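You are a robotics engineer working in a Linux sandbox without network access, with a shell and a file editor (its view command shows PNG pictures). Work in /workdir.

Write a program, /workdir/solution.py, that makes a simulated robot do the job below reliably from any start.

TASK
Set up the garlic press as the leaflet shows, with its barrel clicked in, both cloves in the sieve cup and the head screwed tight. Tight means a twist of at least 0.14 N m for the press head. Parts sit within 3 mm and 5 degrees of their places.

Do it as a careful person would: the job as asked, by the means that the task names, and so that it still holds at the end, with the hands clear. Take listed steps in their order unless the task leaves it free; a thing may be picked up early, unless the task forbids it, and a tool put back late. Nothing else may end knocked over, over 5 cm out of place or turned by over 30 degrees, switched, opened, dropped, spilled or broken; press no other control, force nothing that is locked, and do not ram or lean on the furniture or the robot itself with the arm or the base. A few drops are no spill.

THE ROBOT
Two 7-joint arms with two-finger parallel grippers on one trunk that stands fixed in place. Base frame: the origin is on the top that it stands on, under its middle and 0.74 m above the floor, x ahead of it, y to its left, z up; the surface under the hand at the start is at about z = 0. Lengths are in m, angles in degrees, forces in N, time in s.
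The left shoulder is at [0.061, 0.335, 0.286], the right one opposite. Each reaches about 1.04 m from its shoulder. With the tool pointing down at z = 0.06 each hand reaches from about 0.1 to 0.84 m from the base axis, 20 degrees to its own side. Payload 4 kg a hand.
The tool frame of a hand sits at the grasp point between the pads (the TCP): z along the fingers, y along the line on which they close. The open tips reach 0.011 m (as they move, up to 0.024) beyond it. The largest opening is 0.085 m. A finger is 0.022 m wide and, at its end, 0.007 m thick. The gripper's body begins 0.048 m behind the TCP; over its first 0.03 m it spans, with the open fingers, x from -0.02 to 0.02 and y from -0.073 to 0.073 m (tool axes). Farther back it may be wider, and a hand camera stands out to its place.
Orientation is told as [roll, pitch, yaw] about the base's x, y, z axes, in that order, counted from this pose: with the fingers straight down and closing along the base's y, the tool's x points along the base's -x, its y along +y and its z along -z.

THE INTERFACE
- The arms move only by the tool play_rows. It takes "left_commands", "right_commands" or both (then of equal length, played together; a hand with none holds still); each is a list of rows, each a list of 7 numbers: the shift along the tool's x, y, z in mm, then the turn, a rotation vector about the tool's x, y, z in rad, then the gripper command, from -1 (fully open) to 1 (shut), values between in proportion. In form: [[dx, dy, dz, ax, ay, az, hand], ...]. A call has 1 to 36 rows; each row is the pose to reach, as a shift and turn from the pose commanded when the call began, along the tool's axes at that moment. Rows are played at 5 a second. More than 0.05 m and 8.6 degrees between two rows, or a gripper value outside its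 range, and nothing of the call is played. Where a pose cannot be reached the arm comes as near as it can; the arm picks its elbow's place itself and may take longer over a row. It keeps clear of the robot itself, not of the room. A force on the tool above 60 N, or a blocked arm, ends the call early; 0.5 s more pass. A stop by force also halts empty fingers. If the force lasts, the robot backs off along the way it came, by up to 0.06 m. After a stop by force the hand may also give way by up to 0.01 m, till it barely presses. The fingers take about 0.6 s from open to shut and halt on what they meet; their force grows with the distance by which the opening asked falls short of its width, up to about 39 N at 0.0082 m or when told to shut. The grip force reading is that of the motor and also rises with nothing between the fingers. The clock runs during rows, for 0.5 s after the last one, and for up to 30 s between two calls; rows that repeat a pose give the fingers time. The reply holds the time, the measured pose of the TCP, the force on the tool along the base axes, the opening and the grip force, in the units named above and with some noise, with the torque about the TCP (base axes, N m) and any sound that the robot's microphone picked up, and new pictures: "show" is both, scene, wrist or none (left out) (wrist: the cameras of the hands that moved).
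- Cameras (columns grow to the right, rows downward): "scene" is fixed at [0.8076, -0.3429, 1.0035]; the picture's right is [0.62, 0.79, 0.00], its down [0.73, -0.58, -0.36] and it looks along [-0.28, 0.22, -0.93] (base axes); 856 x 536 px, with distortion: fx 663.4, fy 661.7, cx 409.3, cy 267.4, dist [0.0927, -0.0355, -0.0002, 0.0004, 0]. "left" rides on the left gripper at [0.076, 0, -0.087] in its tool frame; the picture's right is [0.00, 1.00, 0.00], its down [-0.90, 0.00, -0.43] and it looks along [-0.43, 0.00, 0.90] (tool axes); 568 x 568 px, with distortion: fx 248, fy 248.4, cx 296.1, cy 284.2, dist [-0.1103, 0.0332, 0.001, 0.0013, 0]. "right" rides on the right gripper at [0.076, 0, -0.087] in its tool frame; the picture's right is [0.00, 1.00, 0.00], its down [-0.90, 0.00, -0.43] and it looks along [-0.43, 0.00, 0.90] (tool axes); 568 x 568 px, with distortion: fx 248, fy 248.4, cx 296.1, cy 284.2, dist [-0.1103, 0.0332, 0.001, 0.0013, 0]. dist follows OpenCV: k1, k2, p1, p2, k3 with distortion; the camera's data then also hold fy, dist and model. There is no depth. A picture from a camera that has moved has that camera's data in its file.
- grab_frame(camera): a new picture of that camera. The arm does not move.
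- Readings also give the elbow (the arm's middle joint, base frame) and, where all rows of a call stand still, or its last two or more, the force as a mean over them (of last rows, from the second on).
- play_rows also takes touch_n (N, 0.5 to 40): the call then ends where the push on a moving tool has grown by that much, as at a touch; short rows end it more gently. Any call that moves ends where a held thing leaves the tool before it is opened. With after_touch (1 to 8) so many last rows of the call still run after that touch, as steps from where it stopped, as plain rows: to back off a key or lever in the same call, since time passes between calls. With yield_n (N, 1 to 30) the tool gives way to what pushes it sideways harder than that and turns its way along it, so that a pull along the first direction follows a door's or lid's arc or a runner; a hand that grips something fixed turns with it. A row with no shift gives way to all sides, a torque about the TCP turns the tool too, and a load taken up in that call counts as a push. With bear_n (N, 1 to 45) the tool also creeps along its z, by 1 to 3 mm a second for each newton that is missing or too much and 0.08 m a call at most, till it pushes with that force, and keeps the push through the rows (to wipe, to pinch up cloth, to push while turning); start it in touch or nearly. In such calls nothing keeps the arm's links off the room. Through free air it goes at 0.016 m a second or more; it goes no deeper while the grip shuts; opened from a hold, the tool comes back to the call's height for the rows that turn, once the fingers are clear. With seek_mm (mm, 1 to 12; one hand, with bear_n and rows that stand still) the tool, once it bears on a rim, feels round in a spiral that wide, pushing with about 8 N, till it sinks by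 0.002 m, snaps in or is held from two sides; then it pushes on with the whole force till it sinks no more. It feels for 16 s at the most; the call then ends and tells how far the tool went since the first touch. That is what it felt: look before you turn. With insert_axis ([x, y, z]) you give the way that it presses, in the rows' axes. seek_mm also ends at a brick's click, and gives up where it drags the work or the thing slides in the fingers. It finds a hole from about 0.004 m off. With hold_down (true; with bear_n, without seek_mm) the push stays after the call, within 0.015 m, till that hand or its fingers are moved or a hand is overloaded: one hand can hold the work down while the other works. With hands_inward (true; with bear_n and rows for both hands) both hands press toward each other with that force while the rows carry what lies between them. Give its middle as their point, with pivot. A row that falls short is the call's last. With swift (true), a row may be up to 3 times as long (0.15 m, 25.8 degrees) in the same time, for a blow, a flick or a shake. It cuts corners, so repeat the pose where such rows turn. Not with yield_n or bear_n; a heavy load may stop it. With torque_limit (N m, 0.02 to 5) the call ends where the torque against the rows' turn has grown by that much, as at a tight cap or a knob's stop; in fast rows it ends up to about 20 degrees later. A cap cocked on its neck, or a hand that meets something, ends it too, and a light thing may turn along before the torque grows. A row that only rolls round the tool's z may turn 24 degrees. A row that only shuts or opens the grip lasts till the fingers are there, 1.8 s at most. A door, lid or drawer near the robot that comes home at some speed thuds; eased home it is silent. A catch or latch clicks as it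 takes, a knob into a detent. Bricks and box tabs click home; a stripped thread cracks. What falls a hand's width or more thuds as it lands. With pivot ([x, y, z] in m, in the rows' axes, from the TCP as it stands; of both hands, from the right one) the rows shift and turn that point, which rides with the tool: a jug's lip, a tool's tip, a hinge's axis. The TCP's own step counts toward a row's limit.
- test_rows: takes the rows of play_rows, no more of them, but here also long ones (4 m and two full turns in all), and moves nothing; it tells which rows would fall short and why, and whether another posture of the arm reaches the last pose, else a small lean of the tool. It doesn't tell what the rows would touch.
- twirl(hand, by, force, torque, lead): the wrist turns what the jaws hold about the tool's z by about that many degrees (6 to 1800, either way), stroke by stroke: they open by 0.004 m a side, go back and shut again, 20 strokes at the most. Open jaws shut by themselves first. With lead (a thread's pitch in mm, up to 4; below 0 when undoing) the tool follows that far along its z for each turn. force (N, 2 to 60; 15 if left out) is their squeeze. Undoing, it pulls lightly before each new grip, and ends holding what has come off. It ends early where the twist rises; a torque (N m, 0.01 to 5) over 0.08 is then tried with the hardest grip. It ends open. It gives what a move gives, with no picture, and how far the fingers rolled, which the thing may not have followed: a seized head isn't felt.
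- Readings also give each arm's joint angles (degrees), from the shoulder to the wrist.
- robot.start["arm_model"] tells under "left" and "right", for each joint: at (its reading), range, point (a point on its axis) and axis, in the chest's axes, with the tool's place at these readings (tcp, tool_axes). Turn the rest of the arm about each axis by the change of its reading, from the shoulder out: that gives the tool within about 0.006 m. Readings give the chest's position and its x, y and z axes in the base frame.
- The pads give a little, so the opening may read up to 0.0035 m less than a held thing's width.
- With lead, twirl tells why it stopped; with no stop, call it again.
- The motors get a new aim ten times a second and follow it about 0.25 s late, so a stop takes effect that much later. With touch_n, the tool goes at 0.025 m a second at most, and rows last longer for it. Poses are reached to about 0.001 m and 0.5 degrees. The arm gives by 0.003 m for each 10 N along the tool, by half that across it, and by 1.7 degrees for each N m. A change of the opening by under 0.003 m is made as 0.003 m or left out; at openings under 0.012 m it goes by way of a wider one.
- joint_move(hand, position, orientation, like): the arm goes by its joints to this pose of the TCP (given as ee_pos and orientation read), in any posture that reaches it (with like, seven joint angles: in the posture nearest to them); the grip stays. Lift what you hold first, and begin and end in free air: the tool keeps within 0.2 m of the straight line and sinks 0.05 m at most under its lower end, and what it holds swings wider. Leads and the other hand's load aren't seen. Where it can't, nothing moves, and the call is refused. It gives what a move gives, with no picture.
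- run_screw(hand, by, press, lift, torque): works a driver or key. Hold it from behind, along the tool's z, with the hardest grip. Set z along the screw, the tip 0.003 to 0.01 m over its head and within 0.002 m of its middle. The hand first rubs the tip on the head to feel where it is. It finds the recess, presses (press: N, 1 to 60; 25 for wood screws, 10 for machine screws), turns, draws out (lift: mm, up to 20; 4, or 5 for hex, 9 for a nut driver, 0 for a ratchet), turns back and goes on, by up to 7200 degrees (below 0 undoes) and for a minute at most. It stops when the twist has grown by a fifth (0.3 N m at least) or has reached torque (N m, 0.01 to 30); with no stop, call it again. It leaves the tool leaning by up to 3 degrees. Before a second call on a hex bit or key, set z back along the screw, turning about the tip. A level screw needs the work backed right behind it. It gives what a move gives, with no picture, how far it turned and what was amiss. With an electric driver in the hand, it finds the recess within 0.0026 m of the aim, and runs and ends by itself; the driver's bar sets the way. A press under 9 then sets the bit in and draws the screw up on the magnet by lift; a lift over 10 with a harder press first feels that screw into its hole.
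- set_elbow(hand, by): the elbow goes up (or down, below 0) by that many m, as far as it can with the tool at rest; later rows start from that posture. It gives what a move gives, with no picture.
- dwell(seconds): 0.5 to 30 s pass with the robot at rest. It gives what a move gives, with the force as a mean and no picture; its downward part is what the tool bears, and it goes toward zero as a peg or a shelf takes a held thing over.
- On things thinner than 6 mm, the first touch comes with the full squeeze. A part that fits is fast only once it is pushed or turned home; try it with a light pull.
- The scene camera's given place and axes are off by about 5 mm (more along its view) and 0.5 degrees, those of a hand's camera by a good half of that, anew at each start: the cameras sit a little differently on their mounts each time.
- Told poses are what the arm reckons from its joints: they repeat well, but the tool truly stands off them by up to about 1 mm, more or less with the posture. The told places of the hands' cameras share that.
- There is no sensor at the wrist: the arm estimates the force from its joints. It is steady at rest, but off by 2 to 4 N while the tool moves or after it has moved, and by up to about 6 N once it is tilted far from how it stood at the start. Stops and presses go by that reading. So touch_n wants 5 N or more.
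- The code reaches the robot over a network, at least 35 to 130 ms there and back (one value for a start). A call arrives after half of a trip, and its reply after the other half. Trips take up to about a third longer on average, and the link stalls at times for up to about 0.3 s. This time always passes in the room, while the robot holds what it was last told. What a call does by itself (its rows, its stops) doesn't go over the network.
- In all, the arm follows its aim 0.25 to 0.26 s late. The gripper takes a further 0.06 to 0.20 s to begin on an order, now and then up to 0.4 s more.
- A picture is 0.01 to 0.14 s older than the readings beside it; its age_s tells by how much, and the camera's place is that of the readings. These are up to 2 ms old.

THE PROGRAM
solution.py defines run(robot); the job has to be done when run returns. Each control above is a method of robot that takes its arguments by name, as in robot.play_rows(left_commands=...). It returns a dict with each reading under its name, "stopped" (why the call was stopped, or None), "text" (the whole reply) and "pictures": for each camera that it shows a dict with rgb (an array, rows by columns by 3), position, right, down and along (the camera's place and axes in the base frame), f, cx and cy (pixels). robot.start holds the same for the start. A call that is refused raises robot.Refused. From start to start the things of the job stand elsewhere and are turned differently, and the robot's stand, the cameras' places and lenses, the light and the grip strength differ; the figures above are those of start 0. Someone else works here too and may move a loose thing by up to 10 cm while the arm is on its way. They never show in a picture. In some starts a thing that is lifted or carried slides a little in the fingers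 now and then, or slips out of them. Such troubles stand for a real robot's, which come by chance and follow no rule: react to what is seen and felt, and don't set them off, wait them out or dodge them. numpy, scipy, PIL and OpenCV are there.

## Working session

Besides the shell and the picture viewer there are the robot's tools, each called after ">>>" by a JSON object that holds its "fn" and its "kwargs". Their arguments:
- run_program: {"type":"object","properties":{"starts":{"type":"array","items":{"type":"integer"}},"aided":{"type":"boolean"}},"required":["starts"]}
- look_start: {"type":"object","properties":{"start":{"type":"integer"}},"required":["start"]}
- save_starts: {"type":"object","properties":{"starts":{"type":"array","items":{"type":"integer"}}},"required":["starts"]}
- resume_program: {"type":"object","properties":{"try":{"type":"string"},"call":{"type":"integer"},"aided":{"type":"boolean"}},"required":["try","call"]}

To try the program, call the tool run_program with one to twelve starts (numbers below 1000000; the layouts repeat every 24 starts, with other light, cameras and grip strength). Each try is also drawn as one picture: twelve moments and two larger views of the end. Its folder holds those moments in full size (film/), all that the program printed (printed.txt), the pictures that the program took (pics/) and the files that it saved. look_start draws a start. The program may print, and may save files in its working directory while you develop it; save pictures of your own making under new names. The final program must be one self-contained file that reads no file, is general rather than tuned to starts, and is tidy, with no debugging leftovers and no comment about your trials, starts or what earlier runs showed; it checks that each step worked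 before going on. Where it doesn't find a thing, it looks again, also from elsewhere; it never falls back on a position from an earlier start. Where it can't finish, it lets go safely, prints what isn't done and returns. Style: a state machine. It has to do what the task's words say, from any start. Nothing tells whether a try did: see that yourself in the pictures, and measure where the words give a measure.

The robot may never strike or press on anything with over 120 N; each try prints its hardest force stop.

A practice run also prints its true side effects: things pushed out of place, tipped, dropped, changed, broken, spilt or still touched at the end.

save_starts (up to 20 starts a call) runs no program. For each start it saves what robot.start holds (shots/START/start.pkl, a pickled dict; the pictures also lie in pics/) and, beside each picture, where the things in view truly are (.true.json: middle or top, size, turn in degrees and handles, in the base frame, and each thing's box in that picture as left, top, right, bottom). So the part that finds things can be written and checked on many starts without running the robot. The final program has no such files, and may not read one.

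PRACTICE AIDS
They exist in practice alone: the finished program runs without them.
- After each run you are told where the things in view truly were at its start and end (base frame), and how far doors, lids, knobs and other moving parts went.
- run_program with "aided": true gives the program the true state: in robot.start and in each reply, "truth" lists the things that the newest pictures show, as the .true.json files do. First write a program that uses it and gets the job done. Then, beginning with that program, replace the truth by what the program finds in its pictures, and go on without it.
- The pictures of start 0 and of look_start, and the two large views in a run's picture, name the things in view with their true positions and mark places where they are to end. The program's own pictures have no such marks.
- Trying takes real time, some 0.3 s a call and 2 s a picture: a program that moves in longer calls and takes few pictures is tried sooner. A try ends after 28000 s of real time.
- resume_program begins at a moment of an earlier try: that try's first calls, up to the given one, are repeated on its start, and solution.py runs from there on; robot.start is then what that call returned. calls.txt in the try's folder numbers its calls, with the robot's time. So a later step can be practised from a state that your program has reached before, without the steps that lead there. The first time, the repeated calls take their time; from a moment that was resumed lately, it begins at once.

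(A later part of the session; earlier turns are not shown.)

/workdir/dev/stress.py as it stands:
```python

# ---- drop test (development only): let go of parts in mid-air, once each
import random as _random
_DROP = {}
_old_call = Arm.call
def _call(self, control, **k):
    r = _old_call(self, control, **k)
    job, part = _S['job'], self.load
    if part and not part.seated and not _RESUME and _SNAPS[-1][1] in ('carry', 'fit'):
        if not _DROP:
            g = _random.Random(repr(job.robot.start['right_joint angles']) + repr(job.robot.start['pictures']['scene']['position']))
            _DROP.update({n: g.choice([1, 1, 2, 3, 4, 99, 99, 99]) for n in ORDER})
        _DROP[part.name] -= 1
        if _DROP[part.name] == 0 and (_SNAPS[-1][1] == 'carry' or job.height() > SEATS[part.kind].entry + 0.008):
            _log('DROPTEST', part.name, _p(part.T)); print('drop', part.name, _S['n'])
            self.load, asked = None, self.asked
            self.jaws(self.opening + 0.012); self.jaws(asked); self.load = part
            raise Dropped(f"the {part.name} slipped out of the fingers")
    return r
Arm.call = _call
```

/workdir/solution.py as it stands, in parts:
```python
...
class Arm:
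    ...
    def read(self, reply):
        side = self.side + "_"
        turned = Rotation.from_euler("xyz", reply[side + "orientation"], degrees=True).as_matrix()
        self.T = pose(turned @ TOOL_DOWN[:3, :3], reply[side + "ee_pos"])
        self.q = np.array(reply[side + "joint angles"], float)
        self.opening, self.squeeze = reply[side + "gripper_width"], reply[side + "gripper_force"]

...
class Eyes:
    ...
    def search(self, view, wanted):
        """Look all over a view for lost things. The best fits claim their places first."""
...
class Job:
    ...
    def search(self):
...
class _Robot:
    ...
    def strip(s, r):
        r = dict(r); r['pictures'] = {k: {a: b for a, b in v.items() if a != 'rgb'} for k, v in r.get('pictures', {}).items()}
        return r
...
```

```bash
cd /workdir; python dev/build.py final; awk 'length>120{print FILENAME": "FNR}' solution.py; python - <<'E'
import re,ast
s=open('/workdir/solution.py').read()
t=ast.parse(s)
names=set()
for n in ast.walk(t):
    if isinstance(n,(ast.FunctionDef,ast.ClassDef)): names.add(n.name)
    if isinstance(n,ast.Name) and isinstance(n.ctx,ast.Store): names.add(n.id)
    if isinstance(n,ast.Attribute) and isinstance(n.ctx,ast.Store): names.add(n.attr)
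    if isinstance(n,ast.alias): names.add(n.asname or n.name)
print('used once:',[n for n in names if len(re.findall(r'\b'+n+r'\b',s))<2])
print([l.strip() for l in s.splitlines() if re.search(r'\b(open\(|pickle|truth|sleep|dwell|print\(|TODO|start \d|trial)',l)])
E
cat src/e_vision.py
```

```text
2286 lines
used once: ['grasp', 'set_down', 'check', 'finish', 'approach', 'inspect', 'drag', 'survey', 'recover', 'scan', 'fasten', '__call__', 'carry']
['print(f"Not done: {\'; \'.join(left)}. Last trouble: {self.last_trouble}")', 'print("The garlic press is set up.")']


# ----------------------------------------------------------------------------
# Pictures
# ----------------------------------------------------------------------------

def camera_pose(picture):
    axes = np.transpose([picture["right"], picture["down"], picture["along"]])
    return pose(Rotation.from_matrix(axes).as_matrix(), picture["position"])


def ramp(x, none, full):
    return np.clip((x - none) / (full - none), 0, 1)


def doubled(v):
    """Plane vectors with their angles doubled and their lengths squared: opposite ones become the same."""
    return np.stack([v[..., 0] ** 2 - v[..., 1] ** 2, 2 * v[..., 0] * v[..., 1]], -1)


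def sample(image, pixels):
    """The image's values at pixels of any array shape."""
    flat = pixels.reshape(-1, pixels.shape[-2], 2).astype(np.float32)
    values = cv2.remap(image, flat, None, cv2.INTER_LINEAR, borderMode=cv2.BORDER_REPLICATE)
    return values.reshape(pixels.shape[:-1] + image.shape[2:])


class View:
    """A picture with its camera's place and lens, and with its colours told from the table's."""

    CELL = 4
    FAINT = 0.03

    def __init__(self, picture, T, screens):
        self.T, self.screens = T, []
        self.error = 0.0        # how far (m) a place seen 1 m away may be off
        self.focal = np.array([picture["f"], picture.get("fy", picture["f"])])
        self.centre = np.array([picture["cx"], picture["cy"]])
        self.bend = np.array(picture.get("dist", np.zeros(5)), float)
        self.rgb = picture["rgb"].astype(np.float32)
        self.size = np.array(self.rgb.shape[1::-1])
        cells = np.stack(np.meshgrid(*(np.arange(0, n, self.CELL) + 1.5 for n in self.size)), -1)
        self.spots = self.ground(cells.reshape(-1, 2)).reshape(cells.shape[:2] + (3,))
        self.free = np.ones(cells.shape[:2], bool)
        for screen in screens:
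            self.screen(*screen)
        red, green, blue = np.log(cv2.GaussianBlur(self.rgb, (0, 0), 1.0) + 8).transpose(2, 0, 1)
        tone = np.dstack([(red + green + blue) / 3, red - green, green - blue])
        light, warm, yellow = (tone - self.table_tone(tone[1::self.CELL, 1::self.CELL])).transpose(2, 0, 1)
        green = ramp(warm, -0.07, -0.14) * ramp(yellow - warm, -0.02, 0.06) * ramp(light, -0.1, -0.3)
        brass = ramp(yellow, 0.25, 0.45) * ramp(warm, 0.04, 0.12)
        olive = ramp(yellow, 0.04, 0.1) * ramp(warm, 0.03, -0.01) * (1 - green)
        pale = ramp(yellow, -0.04, -0.09) * ramp(warm, -0.2, -0.13) * (1 - green)
        dark = ramp(light, -0.45, -0.7) * (1 - green) * (1 - brass)
        self.tints = {"green": green, "brass": brass, "pale": pale, "steel": np.maximum(pale, dark),
                      "olive": olive, "garlic": olive * ramp(light, -0.9, -0.6)}
        red, green, blue = np.log(cv2.GaussianBlur(self.rgb, (0, 0), 0.7) + 30).transpose(2, 0, 1)
        self.detail = np.dstack([(red + green + blue) / 3, red - green, green - blue])
        self.table = ramp(np.hypot(warm, yellow), 0.12, 0.06) * ramp(light, -1.2, -0.8)

    def screen(self, *screen):
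        """Take note of something that stands before the table."""
        self.screens.append(screen)
        self.free[self.free] = ~hidden(self.spots[self.free], self.T[:3, 3], [screen])

    def table_tone(self, tone):
        """The commonest colour of what lies flat before the robot."""
        ahead = np.all(np.abs(self.spots[..., :2] - (0.45, 0)) < (0.5, 0.4), -1)
        tones = tone[self.free & ahead] if np.sum(self.free & ahead) > 200 else tone.reshape(-1, 3)
        tones = tones[(tones[:, 1] > -0.03) & (tones[:, 2] > 0)]
        return np.median(tones, 0)

    def project(self, points, T=None):
        T = self.T if T is None else T
        local = (points - T[:3, 3]) @ T[:3, :3]
        x, y = np.moveaxis(local[..., :2] / np.maximum(local[..., 2:], 1e-4), -1, 0)
        k1, k2, p1, p2, k3 = self.bend
        r = np.minimum(x * x + y * y, 6)
        radial = 1 + r * (k1 + r * (k2 + r * k3))
        return self.centre + self.focal * np.stack([x * radial + 2 * p1 * x * y + p2 * (r + 2 * x * x),
                                                    y * radial + 2 * p2 * x * y + p1 * (r + 2 * y * y)], -1)

    def ground(self, pixels, height=0.0):
        """Where the rays of pixels meet a level plane."""
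        flat = cv2.undistortPointsIter(((pixels - self.centre) / self.focal)[:, None], np.eye(3), self.bend,
                                       None, None, (cv2.TERM_CRITERIA_COUNT, 15, 0))[:, 0]
        rays = unit(np.c_[flat, np.ones(len(flat))]) @ self.T[:3, :3].T
        return self.T[:3, 3] + rays * (self.T[2, 3] - height) / np.maximum(-rays[:, 2:], 0.05)

    def frames(self, pixels, border=3):
        return np.all((pixels > border) & (pixels < self.size - 1 - border), -1)

    def open_at(self, pixels):
        """Which pixels lie in the picture and show the table or something on it."""
        cells = np.clip(pixels // self.CELL, 0, np.array(self.free.shape[::-1]) - 1).astype(int)
        return self.frames(pixels) & self.free[cells[..., 1], cells[..., 0]]

    def shows(self, points, screens=()):
        """Which points lie in the picture with nothing before them."""
        return self.frames(self.project(points)) & ~hidden(points, self.T[:3, 3], [*self.screens, *screens])

    def scale(self, point):
        """Pixels for each metre at a point."""
        return self.focal[0] / np.linalg.norm(point - self.T[:3, 3])

    def across(self, points, directions, T=None):
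        """The pixels of edge points and the edges' normals there."""
        pixels = self.project(points, T)
        return pixels, unit(self.project(points + 0.0005 * directions, T) - pixels)[:, ::-1] * [-1, 1]

    def nearest_edges(self, pixels, normals, reach):
        """For each pixel, how far along its normal the likeliest edge lies, and how clear (0 to 1) it is."""
        steps = np.arange(-reach - 1, reach + 1.1, 0.5)
        line = pixels[:, None] + steps[:, None] * normals[:, None]
        beside = 1.2 * normals[:, None, ::-1] * [-1, 1]
        values = sum(sample(self.detail, line + k * beside) for k in (-1, 0, 1)) / 3
        slope = np.linalg.norm(values[:, 2:] - values[:, :-2], axis=2)
        before, here, after = slope[:, :-2], slope[:, 1:-1], slope[:, 2:]
        aligned = ramp(np.sum(unit(sample(self.grain(1), line[:, 2:-2])) * doubled(normals)[:, None], 2), 0.5, 0.85)
        clear = here ** 2 / (here ** 2 + self.FAINT ** 2) * ((here >= before) & (here > after)) * aligned
        best = np.arange(len(pixels)), np.argmax(clear * here ** 0.25 * np.exp(-(steps[2:-2] / reach) ** 2), 1)
        between_steps = 0.25 * (after - before)[best] / np.maximum((2 * here - before - after)[best], 1e-6)
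        return steps[2:-2][best[1]] + np.clip(between_steps, -0.25, 0.25), clear[best]

    @lru_cache(8)
    def grain(self, blur):
        """The edges at a coarseness: their clearness times the cosine and sine of twice their angle."""
        smooth = cv2.GaussianBlur(self.detail, (0, 0), blur / 2)
        dx, dy = (cv2.Sobel(smooth, -1, *order, scale=max(1, blur / 2) / 8) for order in ((1, 0), (0, 1)))
        edges = doubled(np.stack([dx, dy], -1)).sum(2)
        return edges / (np.linalg.norm(edges, axis=2, keepdims=True) + (1.5 * self.FAINT) ** 2)


# ----------------------------------------------------------------------------
# Measuring and finding things
# ----------------------------------------------------------------------------

# `match` is the share of the edges that the picture bears out, and `firm` that share in the worst direction.
Fit = namedtuple("Fit", "T match firm seen merit")
ON_TABLE = np.array([0.02, 0.02, 0, 0, 0, 0.3])
CAMERA_PLAY = np.array([0.0004, 0.0004, 0.0004, 0.001, 0.001, 0.001])


def outline(view, parts, T, screens=()):
    """The edges of rigidly joined parts, given as (shape, pose), that a view shows: points and
    directions in the frame T, and what share of the edges facing the camera they are."""
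    eye = apply(inv(T), view.T[None, :3, 3])[0]
    spacing = max(3 / view.scale(T[:3, 3]), parts[0][0].radius / 40)
    lines = []
    for number, (shape, at) in enumerate(parts):
        points, directions = shape.edges(apply(inv(at), eye[None])[0], spacing)
        points = apply(at, points)
        seen = ~hidden(points, eye, [(*part, 0.0) for part in parts[:number] + parts[number + 1:]])
        lines.append((points[seen], directions[seen] @ at[:3, :3].T))
    points, directions = (np.vstack(column) for column in zip(*lines))
    seen = view.shows(apply(T, points), screens)
    return points[seen], directions[seen], np.average(seen, weights=np.linalg.norm(directions, axis=1)), spacing


def fit(views, parts, T, spread=ON_TABLE, about=None, screens=(), reach=8, play=CAMERA_PLAY):
    """Move the pose T till the parts' edges lie on those in the views. `spread` says how far
    it may go along and about the axes of the frame `about`; `play` says the same of the
    camera on its mount. Returns the fit and the camera's correction."""
    about = shift(*apply(T, parts[0][0].middle[None])[0]) if about is None else about
    limits = np.r_[spread, play]
    unknown = np.flatnonzero(limits)
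    x = np.zeros(12)

    def placed(x):
        return about @ twist(x[:6]) @ inv(about) @ T

    slack = max(0.8, 0.0005 * views[0].scale(about[:3, 3])) * (1.4 if parts[0][0].tint == "steel" else 1.0)
    reaches = np.maximum(reach * np.array([1, 1, 0.7, 0.45, 0, 0, 0]), slack * np.array([3, 3, 3, 3, 3, 2.5, 2]))
    for round_, reach in enumerate(reaches):
        if round_ % 3 == 0:
            lines = [outline(view, parts, placed(x), screens) for view in views]
            if min(len(line[0]) for line in lines) < 6:
                return Fit(T, 0.0, 0.0, 0.0, 0.0), np.eye(4)
        nudged = [x + 1e-5 * np.eye(12)[i] for i in unknown]
        slopes, facing, misses, clear = [], [], [], []
        for view, (points, directions, _, _) in zip(views, lines):
            now = placed(x)
            pixels, normals = view.across(apply(now, points), directions @ now[:3, :3].T, view.T @ twist(x[6:]))
            moved = np.array([view.project(apply(placed(y), points), view.T @ twist(y[6:])) for y in nudged])
            slopes.append(np.sum((moved - pixels) * normals, 2).T / 1e-5 * limits[unknown])
            for column, values in zip((facing, misses, clear), (normals, *view.nearest_edges(pixels, normals, reach))):
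                column.append(values)
        slopes, facing, misses, clear = (np.concatenate(column) for column in (slopes, facing, misses, clear))
        step, off = np.zeros(len(unknown)), x[unknown] / limits[unknown]
        for _ in range(4):
            weights = clear / (1 + ((misses - slopes @ step) / (0.35 * reach)) ** 2) ** 2 / reach ** 2
            stiffness = (slopes.T * weights) @ slopes + np.eye(len(unknown))
            step = np.linalg.solve(stiffness, slopes.T @ (weights * misses) - off)
        x[unknown] += step * limits[unknown]
    support = clear * ramp(np.abs(misses), 2 * slack, slack)
    sure = np.linalg.norm(np.vstack([line[1] for line in lines]), axis=1)
    merit = sure @ (support - 0.25) * lines[0][3] / parts[0][0].radius
    ways = (facing @ ring(1.0, 24).T) ** 4
    firm = np.min(support @ ways / (ways.sum(0) + 1e-9))
    return Fit(placed(x), sure @ support / sure.sum(), firm, min(line[2] for line in lines), merit), twist(x[6:])


def seeds(view, shape, area, height, count=4):
    """The places in an area that look most like a patch of the shape's tint and size on the table."""
    tint, cell = shape.tint, max(0.002, shape.radius / 8)
    xs, ys = (np.arange(low, high, cell) for low, high in zip(*area))
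    height += shape.thickness * (0.95 if tint == "steel" else 0.5)
    grid = np.stack(np.meshgrid(xs, ys, [height]), -1)[:, :, 0]
    pixels = view.project(grid)
    free = view.open_at(pixels) & ((grid - view.T[:3, 3]) @ view.T[:3, 2] > 0.02)
    inside, width = sample(view.tints[tint], pixels) * free, shape.radius / cell
    promise = cv2.GaussianBlur(inside, (0, 0), 0.4 * width) - 1.2 * cv2.GaussianBlur(inside, (0, 0), 1.3 * width)
    promise *= cv2.GaussianBlur(sample(view.table, pixels) * free + 0.15, (0, 0), 1.3 * width)
    peaks = (promise > 0.015) & (promise >= cv2.dilate(promise, np.ones((int(width) + 1,) * 2)))
    return grid[peaks][np.argsort(-promise[peaks])[:count]]


@lru_cache(None)
def painted(shape):
    """Points on the shape where it has its main tint, and the normals there."""
    points = shape.skin(shape.radius / 10)
    points = points[Shape(shape.solids[0]).distance(points) < 0.002]
    points = points[np.random.default_rng(0).permutation(len(points))[:240]]
    return points + 0.0005 * shape.normals(points), shape.normals(points)


def likeness(view, shape, T, shifts=np.zeros((1, 3)), screens=()):
    """For each shift of a pose, how well (0 to 1) the shape's tint is seen on it and not round it."""
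    tint, eye = view.tints[shape.tint], apply(inv(T), view.T[None, :3, 3])[0]
    points, normals = painted(shape)
    shown = ~shape.hides(points, eye, -0.0002)
    if shape.tint == "steel":     # an outer face that mirrors the table has the table's colour
        rays = unit(points - eye)
        mirrored = rays - 2 * np.sum(rays * normals, 1, keepdims=True) * normals
        shown &= (mirrored @ T[2, :3] > 0.1) | (np.sum(points[:, :2] * normals[:, :2], 1) < -0.005)
    corners, ways = apply(T, shape.points), ring(1.0, 24)
    outermost = corners[np.argmax(view.project(corners) @ ways.T, 0)]
    around = view.project(outermost + shifts[:, None]) + ways * (2 + 0.1 * shape.radius * view.scale(T[:3, 3]))
    spill = np.mean(sample(tint, around) * view.open_at(around), 1)
    points = apply(T, points[shown])
    points = points[view.shows(points, screens)]
    if not len(points):
        return 0 * spill
    covered = np.sum(sample(tint, view.project(points + shifts[:, None])), 1)
    return covered / max(len(points), 0.3 * shown.sum()) * (1 - spill)


def rough_match(view, shape, T, shifts, step, screens=()):
    """For each shift of a pose, how well a view's edges and tints bear it out to within about a step."""
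    points, directions = shape.edges(apply(inv(T), view.T[None, :3, 3])[0], 2 * step)
    points = apply(T, points)
    normals = view.across(points, directions @ T[:3, :3].T)[1]
    grain = view.grain(round(1.5 * step * view.scale(apply(T, shape.middle[None])[0])))
    along = np.sum(sample(grain, view.project(points + shifts[:, None])) * doubled(normals), 2)
    sure = np.linalg.norm(directions, axis=1)
    shown = sure * view.shows(points, screens)
    return along @ shown / max(shown.sum(), 0.6 * sure.sum()) * (0.1 + likeness(view, shape, T, shifts))


def guesses(view, shape, rests, place, within, height, screens):
    """The likeliest rough poses of a thing that rests in one of these ways within some distance of a place."""
    step = max(shape.radius / 14, 1.2 / view.scale(place))
    offsets = step * np.arange(-round(within / step), round(within / step) + 1)
    shifts = lattice(offsets, offsets, [0])
    found = []
    for R, period in rests:
        tries = []
        for yaw in np.arange(0, max(period, 1), 10 if shape.radius > 0.06 else 15):
            T = shape.resting(turn(2, yaw) @ R, place, height)
            score = rough_match(view, shape, T, shifts, step, screens)
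            tries.append((score.max(), shift(*shifts[score.argmax()]) @ T))
        found += sorted(tries, key=lambda t: -t[0])[:2]
    return [T for score, T in found if score > max(0.02, 0.4 * max(t[0] for t in found))]


def blobs(views, shape, around, count=3):
    """The places over a point of the table at which all views show a patch of the shape's tint and size."""
    across = np.arange(-0.13, 0.13, 0.005)
    grid = around + lattice(across, across, np.arange(0.01, 0.16, 0.005))
    promise = np.ones(len(grid))
    for view in views:
        tint, width = view.tints[shape.tint], shape.radius * view.scale(around)
        patches = cv2.GaussianBlur(tint, (0, 0), 0.4 * width) - cv2.GaussianBlur(tint, (0, 0), 1.3 * width)
        promise *= np.maximum(sample(patches, view.project(grid.reshape(len(across), -1, 3))).ravel(), 0)
    for _ in range(count):
        place = grid[promise.argmax()]
        promise[np.linalg.norm(grid - place, axis=1) < 0.8 * shape.radius] = 0
        yield place


def perched(views, shape, place, spins):
    """The likeliest rough poses of a thing whose middle is near a place, at whatever lean."""
    step, tries = shape.radius / 9, []
    shifts = step * lattice(*[np.arange(-4, 5)] * 3)
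    for side in np.arange(0, 181, 20):
        for yaw, spin in lattice(np.linspace(0, 360, 1 + round(17 * math.sin(math.radians(side))), False), spins):
            T = shift(*place) @ turn(2, yaw) @ turn(1, side) @ turn(2, spin) @ shift(*-shape.middle)
            score = sum(rough_match(view, shape, T, shifts, step) for view in views)
            tries.append((score.max(), shift(*shifts[score.argmax()]) @ T))
    return [T for _, T in sorted(tries, key=lambda t: -t[0])[:5]]


def find_leaflet(view, area):
    """The fit of the leaflet: white paper with a green panel at its lower right, and no white round it."""
    shape = SHAPES["leaflet"]
    paper = [(x, z) for x in (-195, -70, 65, 198) for z in (15, 100, 190, 270)]
    panel = [(x, z) for x in (95, 172) for z in (22, 45, 68)]
    around = [(x, z) for x in (-235, 235) for z in (40, 150, 260)]
    around += [(x, z) for x in (-140, 0, 140) for z in (-25, 330)]
    marks = apply(shape.solids[0].at, np.insert(np.array(paper + panel + around) / 1000, 1, 0, 1))
    groups = np.split(np.arange(len(marks)), np.cumsum([len(paper), len(panel)]))
    signs = [cv2.blur(view.tints["pale"], (5, 5)), cv2.blur(view.tints["green"], (5, 5)), 1 - view.tints["pale"]]

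    def best_of(places, yaws):
        tries = []
        for yaw in yaws:
            pixels = view.project(apply(turn(2, yaw), marks) + places[:, None])
            free = view.open_at(pixels)
            score = unit(view.T[:3, 3] - places) @ (turn(2, yaw) @ shape.solids[0].at)[:3, 1] < -0.2
            for sign, group in zip(signs, groups):
                known = free[:, group]
                score = score * (np.sum(sample(sign, pixels[:, group]) * known, 1) + 0.4) / (known.sum(1) + 2)
            tries.append((score.max(), yaw, places[score.argmax()]))
        return max(tries, key=lambda t: t[0])

    def grid(low, high, step):
        return lattice(*(np.arange(a, b, step) for a, b in zip(low, high)), [0])

    _, yaw, place = best_of(grid(*area, 0.02), np.arange(0, 360, 10))
    score, yaw, place = best_of(grid(place[:2] - 0.03, place[:2] + 0.03, 0.005), yaw + np.arange(-10, 11, 2))
    found = fit([view], [(shape, FLAT)], shift(*place) @ turn(2, yaw), reach=0.02 * view.scale(place))[0]
    return found._replace(merit=score)
```

```bash
cd /workdir && timeout 500 dev/py dev/t_mc.py 3 1 2 11 16 20 2>&1 | tail -5 | cut -c1-200; sed -n 10,75p src/h_job.py
```

```text
2 0 ok  stage:head stage:head 21s
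11 0 ok  drag stage:head 15s
16 0 ok  stage:head 4s
20 0 ok  stage:head 4s
ORDER = ("catch cup", "yoke", "barrel", "sieve cup", "first clove", "second clove", "head")


class Job:
    """Takes the parts to the stand in the leaflet's order. Each state's method returns the next state."""

    PATIENCE = 24       # plans and troubles with one part before it is given up
    THREAD = 720        # degrees from where the head's thread takes to where it is home
    PLAY = 2            # degrees that the barrel gives in its hexagon as the head is tightened

    def __init__(self, robot):
        self.robot = robot
        self.arms = [Arm(robot, side, self.listen) for side in ("left", "right")]
        self.room = Room(self.arms)
        self.eyes, self.planner = Eyes(robot, self.room), Planner(self.room)
        self.things, self.stand = self.room.things, self.room.things["stand"]
        self.arm = None         # the arm that is out; the other is parked
        self.part = self.pick = self.place = None
        self.aside = False      # whether the part is only to be got out of the way
        self.clicked = self.tight = False
        self.turned = 0.0       # how far the head has been screwed on
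        self.garlic = 0.0       # how much of it was last seen in the sieve cup
        self.effort, self.last_trouble = Counter(), None

    def run(self, state=State.SURVEY):
        while state is not State.DONE:
            try:
                state = getattr(self, state.name.lower())()
            except Trouble as trouble:
                state = self.after_trouble(state, trouble)
            except (ArithmeticError, ValueError, cv2.error) as error:
                state = self.after_trouble(state, Trouble(f"a picture or a plan couldn't be worked out ({error})", 4))
        self.report()

    def after_trouble(self, state, trouble):
        part, self.last_trouble = self.part, trouble
        self.effort[part] += trouble.weight
        if self.arm:
            self.planner.failed.append(self.arm.goal)
        if isinstance(trouble, Dropped):
            self.arm.load, part.upset = None, True
            part.seated = np.linalg.norm((part.T - self.stand.T)[:2, 3]) < 0.05
            if not part.seated:
                self.room.put(part, part.shape.resting(pose(part.T[:3, :3]), part.middle()), 0.01)
                self.lose(part)
        if state is State.FINISH:
            return State.DONE
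        return State.RECOVER if self.effort[part] < 1.5 * self.PATIENCE else State.FINISH

    def lose(self, part):
        """Note that a part has gone astray. A falling yoke may have knocked the catch cup out of its ring."""
        part.seated, part.lost, part.upset = False, True, True
        if part.kind == "yoke" and np.linalg.norm((part.T - self.stand.T)[:2, 3]) < 0.16:
            self.things["catch cup"].upset = True

    def is_done(self, part):
        """Whether a part needs no more handling. Once the head is on, the barrel is pressed through it."""
        fast = {"barrel": self.clicked or self.things["head"].seated, "head": self.clicked and self.tight}
        return part.seated and not part.upset and fast.get(part.kind, True)

    def listen(self, text):
        for line in text.splitlines():
            if "heard" in line and ("snap" in line or "pop" in line):
                self.clicked = line.rfind("snap") > line.rfind("pop")

    def report(self):
```

```bash
cd /workdir && wc -l solution.py && cp solution.py /tmp/sol_before.py && python dev/build.py final && diff -q solution.py /tmp/sol_before.py; tail -n 30 solution.py; ls; ls runs 2>/dev/null | tail
```

```text
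2286 solution.py
2286 lines
        raise Trouble("the head jams on its thread" if stalls else "the head's thread doesn't take", 3)

    def unscrew(self):
        """Turn the head back till it has been off its thread for half a turn."""
        arm, self.tight = self.arm, False
        while self.turned > -177:
            if arm.chain.wound(arm.q) < -20:
                self.regrip(-180)
            stroke = min(self.turned + 180, 180, 110 + arm.chain.wound(arm.q))
            went, stopped = self.spin(-stroke, bear_n=5, torque_limit=1.3)
            self.turned += went
            if stopped:
                raise Trouble("the head won't come undone", 4)
        self.turned = 0.0

    def regrip(self, back=180):
        """Let go of the head, turn the wrist back over its handle and take it again, square to the handle."""
        arm, head = self.arm, self.part
        arm.load, head.T = None, self.seat(self.home())
        arm.jaws(WIDE)
        arm.move(raised(arm.T, 0.018))
        self.spin(-back)
        target = min(head.T @ turn(2, BOTH_WAYS) @ self.pick.grip.at, key=lambda T: gap(arm.T, T)[1])
        arm.move(target, touch_n=9)
        arm.jaws(0.0)
        arm.load, arm.hold = head, inv(arm.T) @ head.T


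def run(robot):
    Job(robot).run()
dev
pics
runs
shots
solution.py
src
start0
tmp
067_start7
068_start7
069_start7
070_start7
071_start16
071_start23
071_start3
071_start9
072_start23
073_start23
```

```bash
cd /workdir && cp solution.py tmp/final_v2.py && md5sum solution.py
```

```text
760cd737bcff5cfbe6ab9c35f7f6e889  solution.py
```

>>> {"fn": "run_program", "kwargs": {"starts": [148,149,150,151]}}

```text
start 148: the program ran to its end; ended at 768 s after 348 calls; force stops 0; side effects: none; picture: runs/074_start148/film.png
truly, at the start (base frame, m): press stand middle [0.228, 0.007, 0.044], turned -78.0 degrees; steel catch cup middle [0.086, 0.089, 0.016], turned -58.0 degrees; press yoke middle [0.316, -0.211, 0.005], turned -95.0 degrees; steel sieve cup middle [0.354, 0.034, 0.022], turned -128.0 degrees; plump garlic clove middle [0.237, 0.326, 0.011], turned -110.0 degrees; plump garlic clove middle [0.229, 0.289, 0.011], turned -94.0 degrees; brass barrel middle [0.115, -0.216, 0.029], turned -25.0 degrees; press head middle [0.153, -0.405, 0.027], turned -14.0 degrees; leaflet middle [0.57, 0.041, 0.133], turned -102.0 degrees; white saucer middle [0.232, 0.306, 0.008], turned -102.0 degrees
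truly, at the end (base frame, m): press stand middle [0.228, 0.007, 0.044], turned -78.0 degrees; press yoke middle [0.228, 0.007, 0.075], turned -78.0 degrees; brass barrel middle [0.228, 0.007, 0.087], turned -138.0 degrees; press head middle [0.228, 0.007, 0.14], turned -77.0 degrees
The garlic press is set up.

start 149: the program ran to its end; ended at 538 s after 264 calls; force stops 0; side effects: none; picture: runs/074_start149/film.png
truly, at the start (base frame, m): press stand middle [0.222, 0.026, 0.044], turned 177.0 degrees; steel catch cup middle [0.152, 0.143, 0.016], turned 122.0 degrees; press yoke middle [0.249, -0.129, 0.005], turned -77.0 degrees; steel sieve cup middle [0.292, -0.324, 0.022], turned 117.0 degrees; plump garlic clove middle [0.191, 0.289, 0.011], turned -82.0 degrees; plump garlic clove middle [0.201, 0.252, 0.011], turned -66.0 degrees; brass barrel middle [0.133, -0.093, 0.029], turned 110.0 degrees; press head middle [0.223, -0.43, 0.027], turned -99.0 degrees; leaflet middle [0.494, -0.088, 0.133], turned -98.0 degrees; white saucer middle [0.196, 0.269, 0.008], turned -75.0 degrees
truly, at the end (base frame, m): press stand middle [0.222, 0.026, 0.044], turned 177.0 degrees; steel catch cup middle [0.222, 0.026, 0.031], turned 74.0 degrees; press yoke middle [0.222, 0.026, 0.075], turned 177.0 degrees; brass barrel middle [0.222, 0.026, 0.087], turned 115.0 degrees; press head middle [0.222, 0.026, 0.14], turned 178.0 degrees
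The garlic press is set up.

start 150: the program ran to its end; ended at 592 s after 287 calls; force stops 0; side effects: none; picture: runs/074_start150/film.png
truly, at the start (base frame, m): press stand middle [0.484, -0.093, 0.044], turned 178.0 degrees; steel catch cup middle [0.258, -0.028, 0.016], turned 120.0 degrees; press yoke middle [0.884, -0.081, 0.005], turned 64.0 degrees; steel sieve cup middle [0.673, -0.269, 0.022], turned -6.0 degrees; plump garlic clove middle [0.227, -0.172, 0.011], turned 9.0 degrees; plump garlic clove middle [0.263, -0.161, 0.011], turned 25.0 degrees; brass barrel middle [0.542, -0.299, 0.029], turned -41.0 degrees; press head middle [0.708, -0.141, 0.027], turned 122.0 degrees; leaflet middle [0.472, 0.19, 0.133], turned -12.0 degrees; white saucer middle [0.247, -0.166, 0.008], turned 17.0 degrees
truly, at the end (base frame, m): press stand middle [0.484, -0.093, 0.044], turned 178.0 degrees; steel catch cup middle [0.484, -0.093, 0.031], turned 178.0 degrees; press yoke middle [0.484, -0.093, 0.075], turned 178.0 degrees; steel sieve cup middle [0.483, -0.093, 0.083], turned 12.0 degrees; brass barrel middle [0.484, -0.093, 0.087], turned -64.0 degrees; press head middle [0.484, -0.093, 0.14], turned 177.0 degrees
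The garlic press is set up.

start 151: the program ran to its end; ended at 588 s after 277 calls; force stops 0; side effects: none; picture: runs/074_start151/film.png
truly, at the start (base frame, m): press stand middle [0.219, 0.022, 0.044], turned 13.0 degrees; steel catch cup middle [0.364, 0.113, 0.016], turned -87.0 degrees; press yoke middle [0.472, -0.241, 0.005], turned -80.0 degrees; steel sieve cup middle [0.143, -0.265, 0.022], turned -84.0 degrees; plump garlic clove middle [0.217, 0.242, 0.011], turned -113.0 degrees; plump garlic clove middle [0.206, 0.206, 0.011], turned -97.0 degrees; brass barrel middle [0.088, -0.108, 0.029], turned 113.0 degrees; press head middle [0.234, -0.136, 0.027], turned 107.0 degrees; leaflet middle [0.553, 0.112, 0.133], turned -99.0 degrees; white saucer middle [0.211, 0.222, 0.008], turned -106.0 degrees
truly, at the end (base frame, m): press stand middle [0.219, 0.022, 0.044], turned 13.0 degrees; steel catch cup middle [0.219, 0.022, 0.031], turned -120.0 degrees; press yoke middle [0.219, 0.022, 0.075], turned -168.0 degrees; brass barrel middle [0.219, 0.022, 0.087], turned -170.0 degrees; press head middle [0.219, 0.022, 0.14], turned 13.0 degrees
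The garlic press is set up.
```

```bash
cd /workdir && md5sum solution.py; for s in 148 149 150 151; do echo == $s; cat runs/074_start$s/printed.txt; ls runs/074_start$s/pics | wc -l; done; cat dev/crop.py
```

```text
760cd737bcff5cfbe6ab9c35f7f6e889  solution.py
== 148
The garlic press is set up.
180
== 149
The garlic press is set up.
140
== 150
The garlic press is set up.
146
== 151
The garlic press is set up.
144
# crop.py RUN_START x y z half name name ... -> tmp/m.png: crops round a point
import sys
from lib import *
d=rundir(sys.argv[1]); P=np.array([float(a) for a in sys.argv[2:5]]); half=float(sys.argv[5]); ims=[]
for a in sys.argv[6:]:
    f=glob.glob(f'{d}/pics/{int(a):03d}_*.png')[0]; p=loadpic(f); v=View(p,camera_pose(p),[])
    c=v.project(P[None])[0]; r=half*v.scale(P); k=150/r
    M=np.array([[k,0,150-k*c[0]],[0,k,150-k*c[1]]])
    im=cv2.warpAffine(p['rgb'],M,(300,300),flags=cv2.INTER_CUBIC); cv2.putText(im,a,(4,16),0,0.6,(255,255,255),2)
    ims.append(im); ims.append(cv2.warpAffine((np.dstack([v.tints['olive']]*3)*255).astype(np.uint8),M,(300,300)))
montage(ims,4,'/workdir/tmp/m.png')
```

View /workdir/runs/074_start148/film.png

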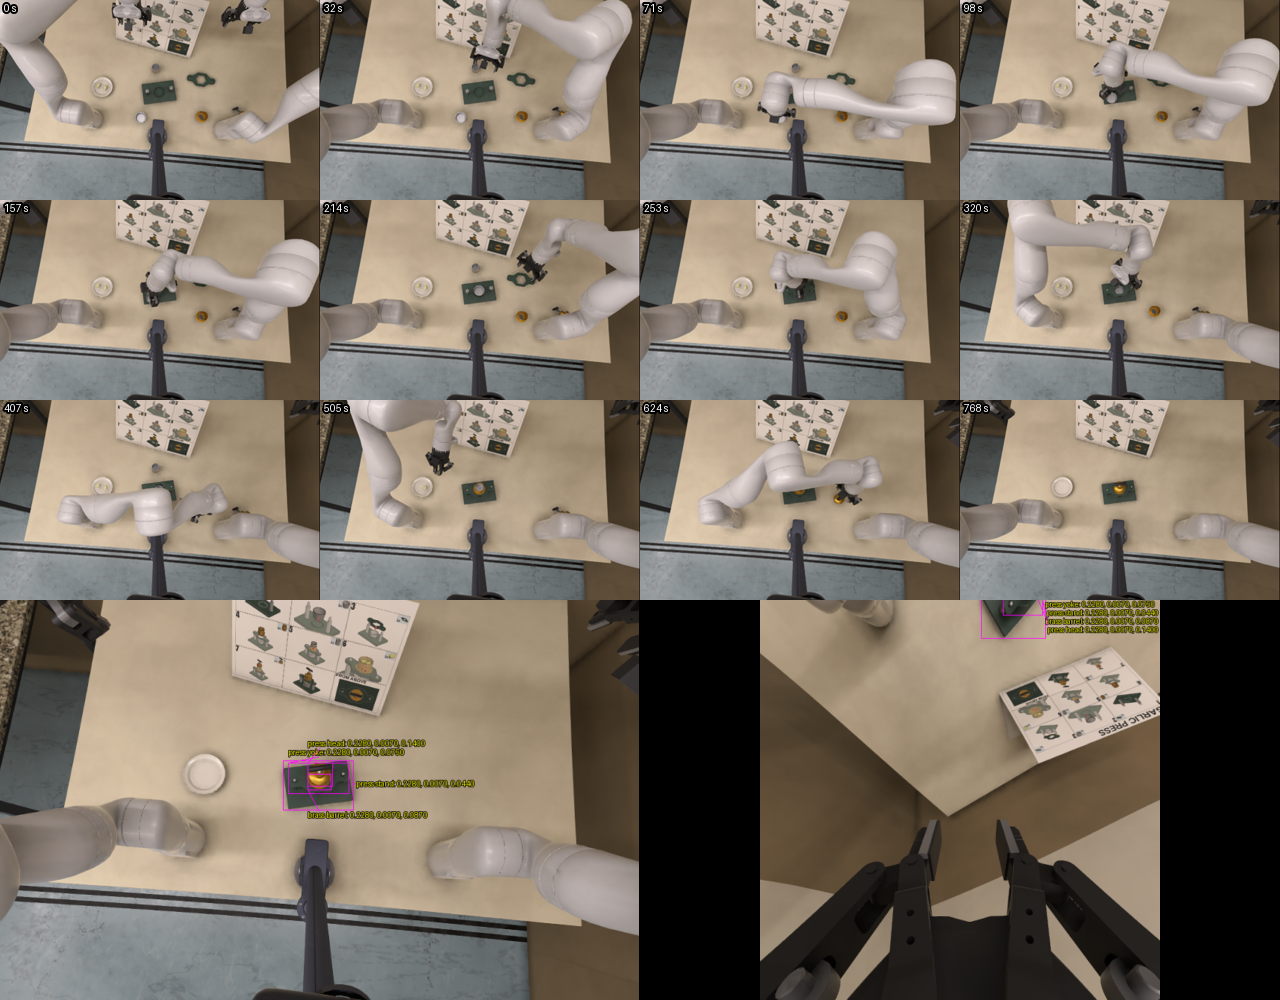

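>>> {"fn": "run_program", "kwargs": {"starts": [152,153,154]}}

```text
start 152: the program ran to its end; ended at 443 s after 243 calls; force stops 0; side effects: none; picture: runs/075_start152/film.png
truly, at the start (base frame, m): press stand middle [0.508, -0.172, 0.044], turned 104.0 degrees; steel catch cup middle [0.672, -0.221, 0.016], turned 162.0 degrees; press yoke middle [0.705, -0.061, 0.005], turned 124.0 degrees; steel sieve cup middle [0.915, -0.207, 0.022], turned 34.0 degrees; plump garlic clove middle [0.297, -0.164, 0.011], turned 15.0 degrees; plump garlic clove middle [0.332, -0.15, 0.011], turned 31.0 degrees; brass barrel middle [0.541, -0.024, 0.029], turned 166.0 degrees; press head middle [0.704, -0.319, 0.027], turned -81.0 degrees; leaflet middle [0.45, 0.197, 0.133], turned -8.0 degrees; white saucer middle [0.316, -0.157, 0.008], turned 22.0 degrees
truly, at the end (base frame, m): press stand middle [0.508, -0.172, 0.044], turned 104.0 degrees; steel catch cup middle [0.508, -0.172, 0.031], turned -155.0 degrees; press yoke middle [0.508, -0.172, 0.075], turned 104.0 degrees; plump garlic clove middle [0.504, -0.174, 0.069], turned -130.0 degrees; plump garlic clove middle [0.518, -0.171, 0.07], turned 134.0 degrees; brass barrel middle [0.508, -0.172, 0.087], turned 162.0 degrees; press head middle [0.508, -0.172, 0.14], turned 103.0 degrees
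The garlic press is set up.

start 153: the program ran to its end; ended at 530 s after 274 calls; force stops 0; side effects: none; picture: runs/075_start153/film.png
truly, at the start (base frame, m): press stand middle [0.226, 0.09, 0.044], turned -93.0 degrees; steel catch cup middle [0.103, 0.041, 0.016], turned 174.0 degrees; press yoke middle [0.364, -0.171, 0.005], turned -98.0 degrees; steel sieve cup middle [0.362, 0.17, 0.022], turned 178.0 degrees; plump garlic clove middle [0.196, 0.291, 0.011], turned -97.0 degrees; plump garlic clove middle [0.196, 0.253, 0.011], turned -81.0 degrees; brass barrel middle [0.142, -0.075, 0.029], turned 176.0 degrees; press head middle [0.245, -0.279, 0.027], turned 42.0 degrees; leaflet middle [0.556, 0.125, 0.133], turned -81.0 degrees; white saucer middle [0.196, 0.271, 0.008], turned -89.0 degrees
truly, at the end (base frame, m): press stand middle [0.226, 0.09, 0.044], turned -93.0 degrees; steel catch cup middle [0.226, 0.09, 0.031], turned 159.0 degrees; press yoke middle [0.226, 0.09, 0.075], turned -94.0 degrees; brass barrel middle [0.226, 0.09, 0.087], turned 145.0 degrees; press head middle [0.226, 0.09, 0.14], turned -91.0 degrees
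The garlic press is set up.

start 154: the program ran to its end; ended at 494 s after 252 calls; force stops 0; side effects: none; picture: runs/075_start154/film.png
truly, at the start (base frame, m): press stand middle [0.135, 0.008, 0.044], turned -82.0 degrees; steel catch cup middle [0.283, 0.081, 0.016], turned -130.0 degrees; press yoke middle [0.36, -0.102, 0.005], turned 86.0 degrees; steel sieve cup middle [0.362, -0.329, 0.022], turned 155.0 degrees; plump garlic clove middle [0.216, 0.28, 0.011], turned -65.0 degrees; plump garlic clove middle [0.236, 0.248, 0.011], turned -49.0 degrees; brass barrel middle [0.286, -0.239, 0.029], turned -99.0 degrees; press head middle [0.075, -0.149, 0.027], turned 66.0 degrees; leaflet middle [0.548, 0.005, 0.133], turned -85.0 degrees; white saucer middle [0.227, 0.262, 0.008], turned -58.0 degrees
truly, at the end (base frame, m): press stand middle [0.135, 0.008, 0.044], turned -82.0 degrees; press yoke middle [0.135, 0.008, 0.075], turned 98.0 degrees; brass barrel middle [0.135, 0.008, 0.087], turned -24.0 degrees; press head middle [0.135, 0.008, 0.14], turned -80.0 degrees
The garlic press is set up.
```

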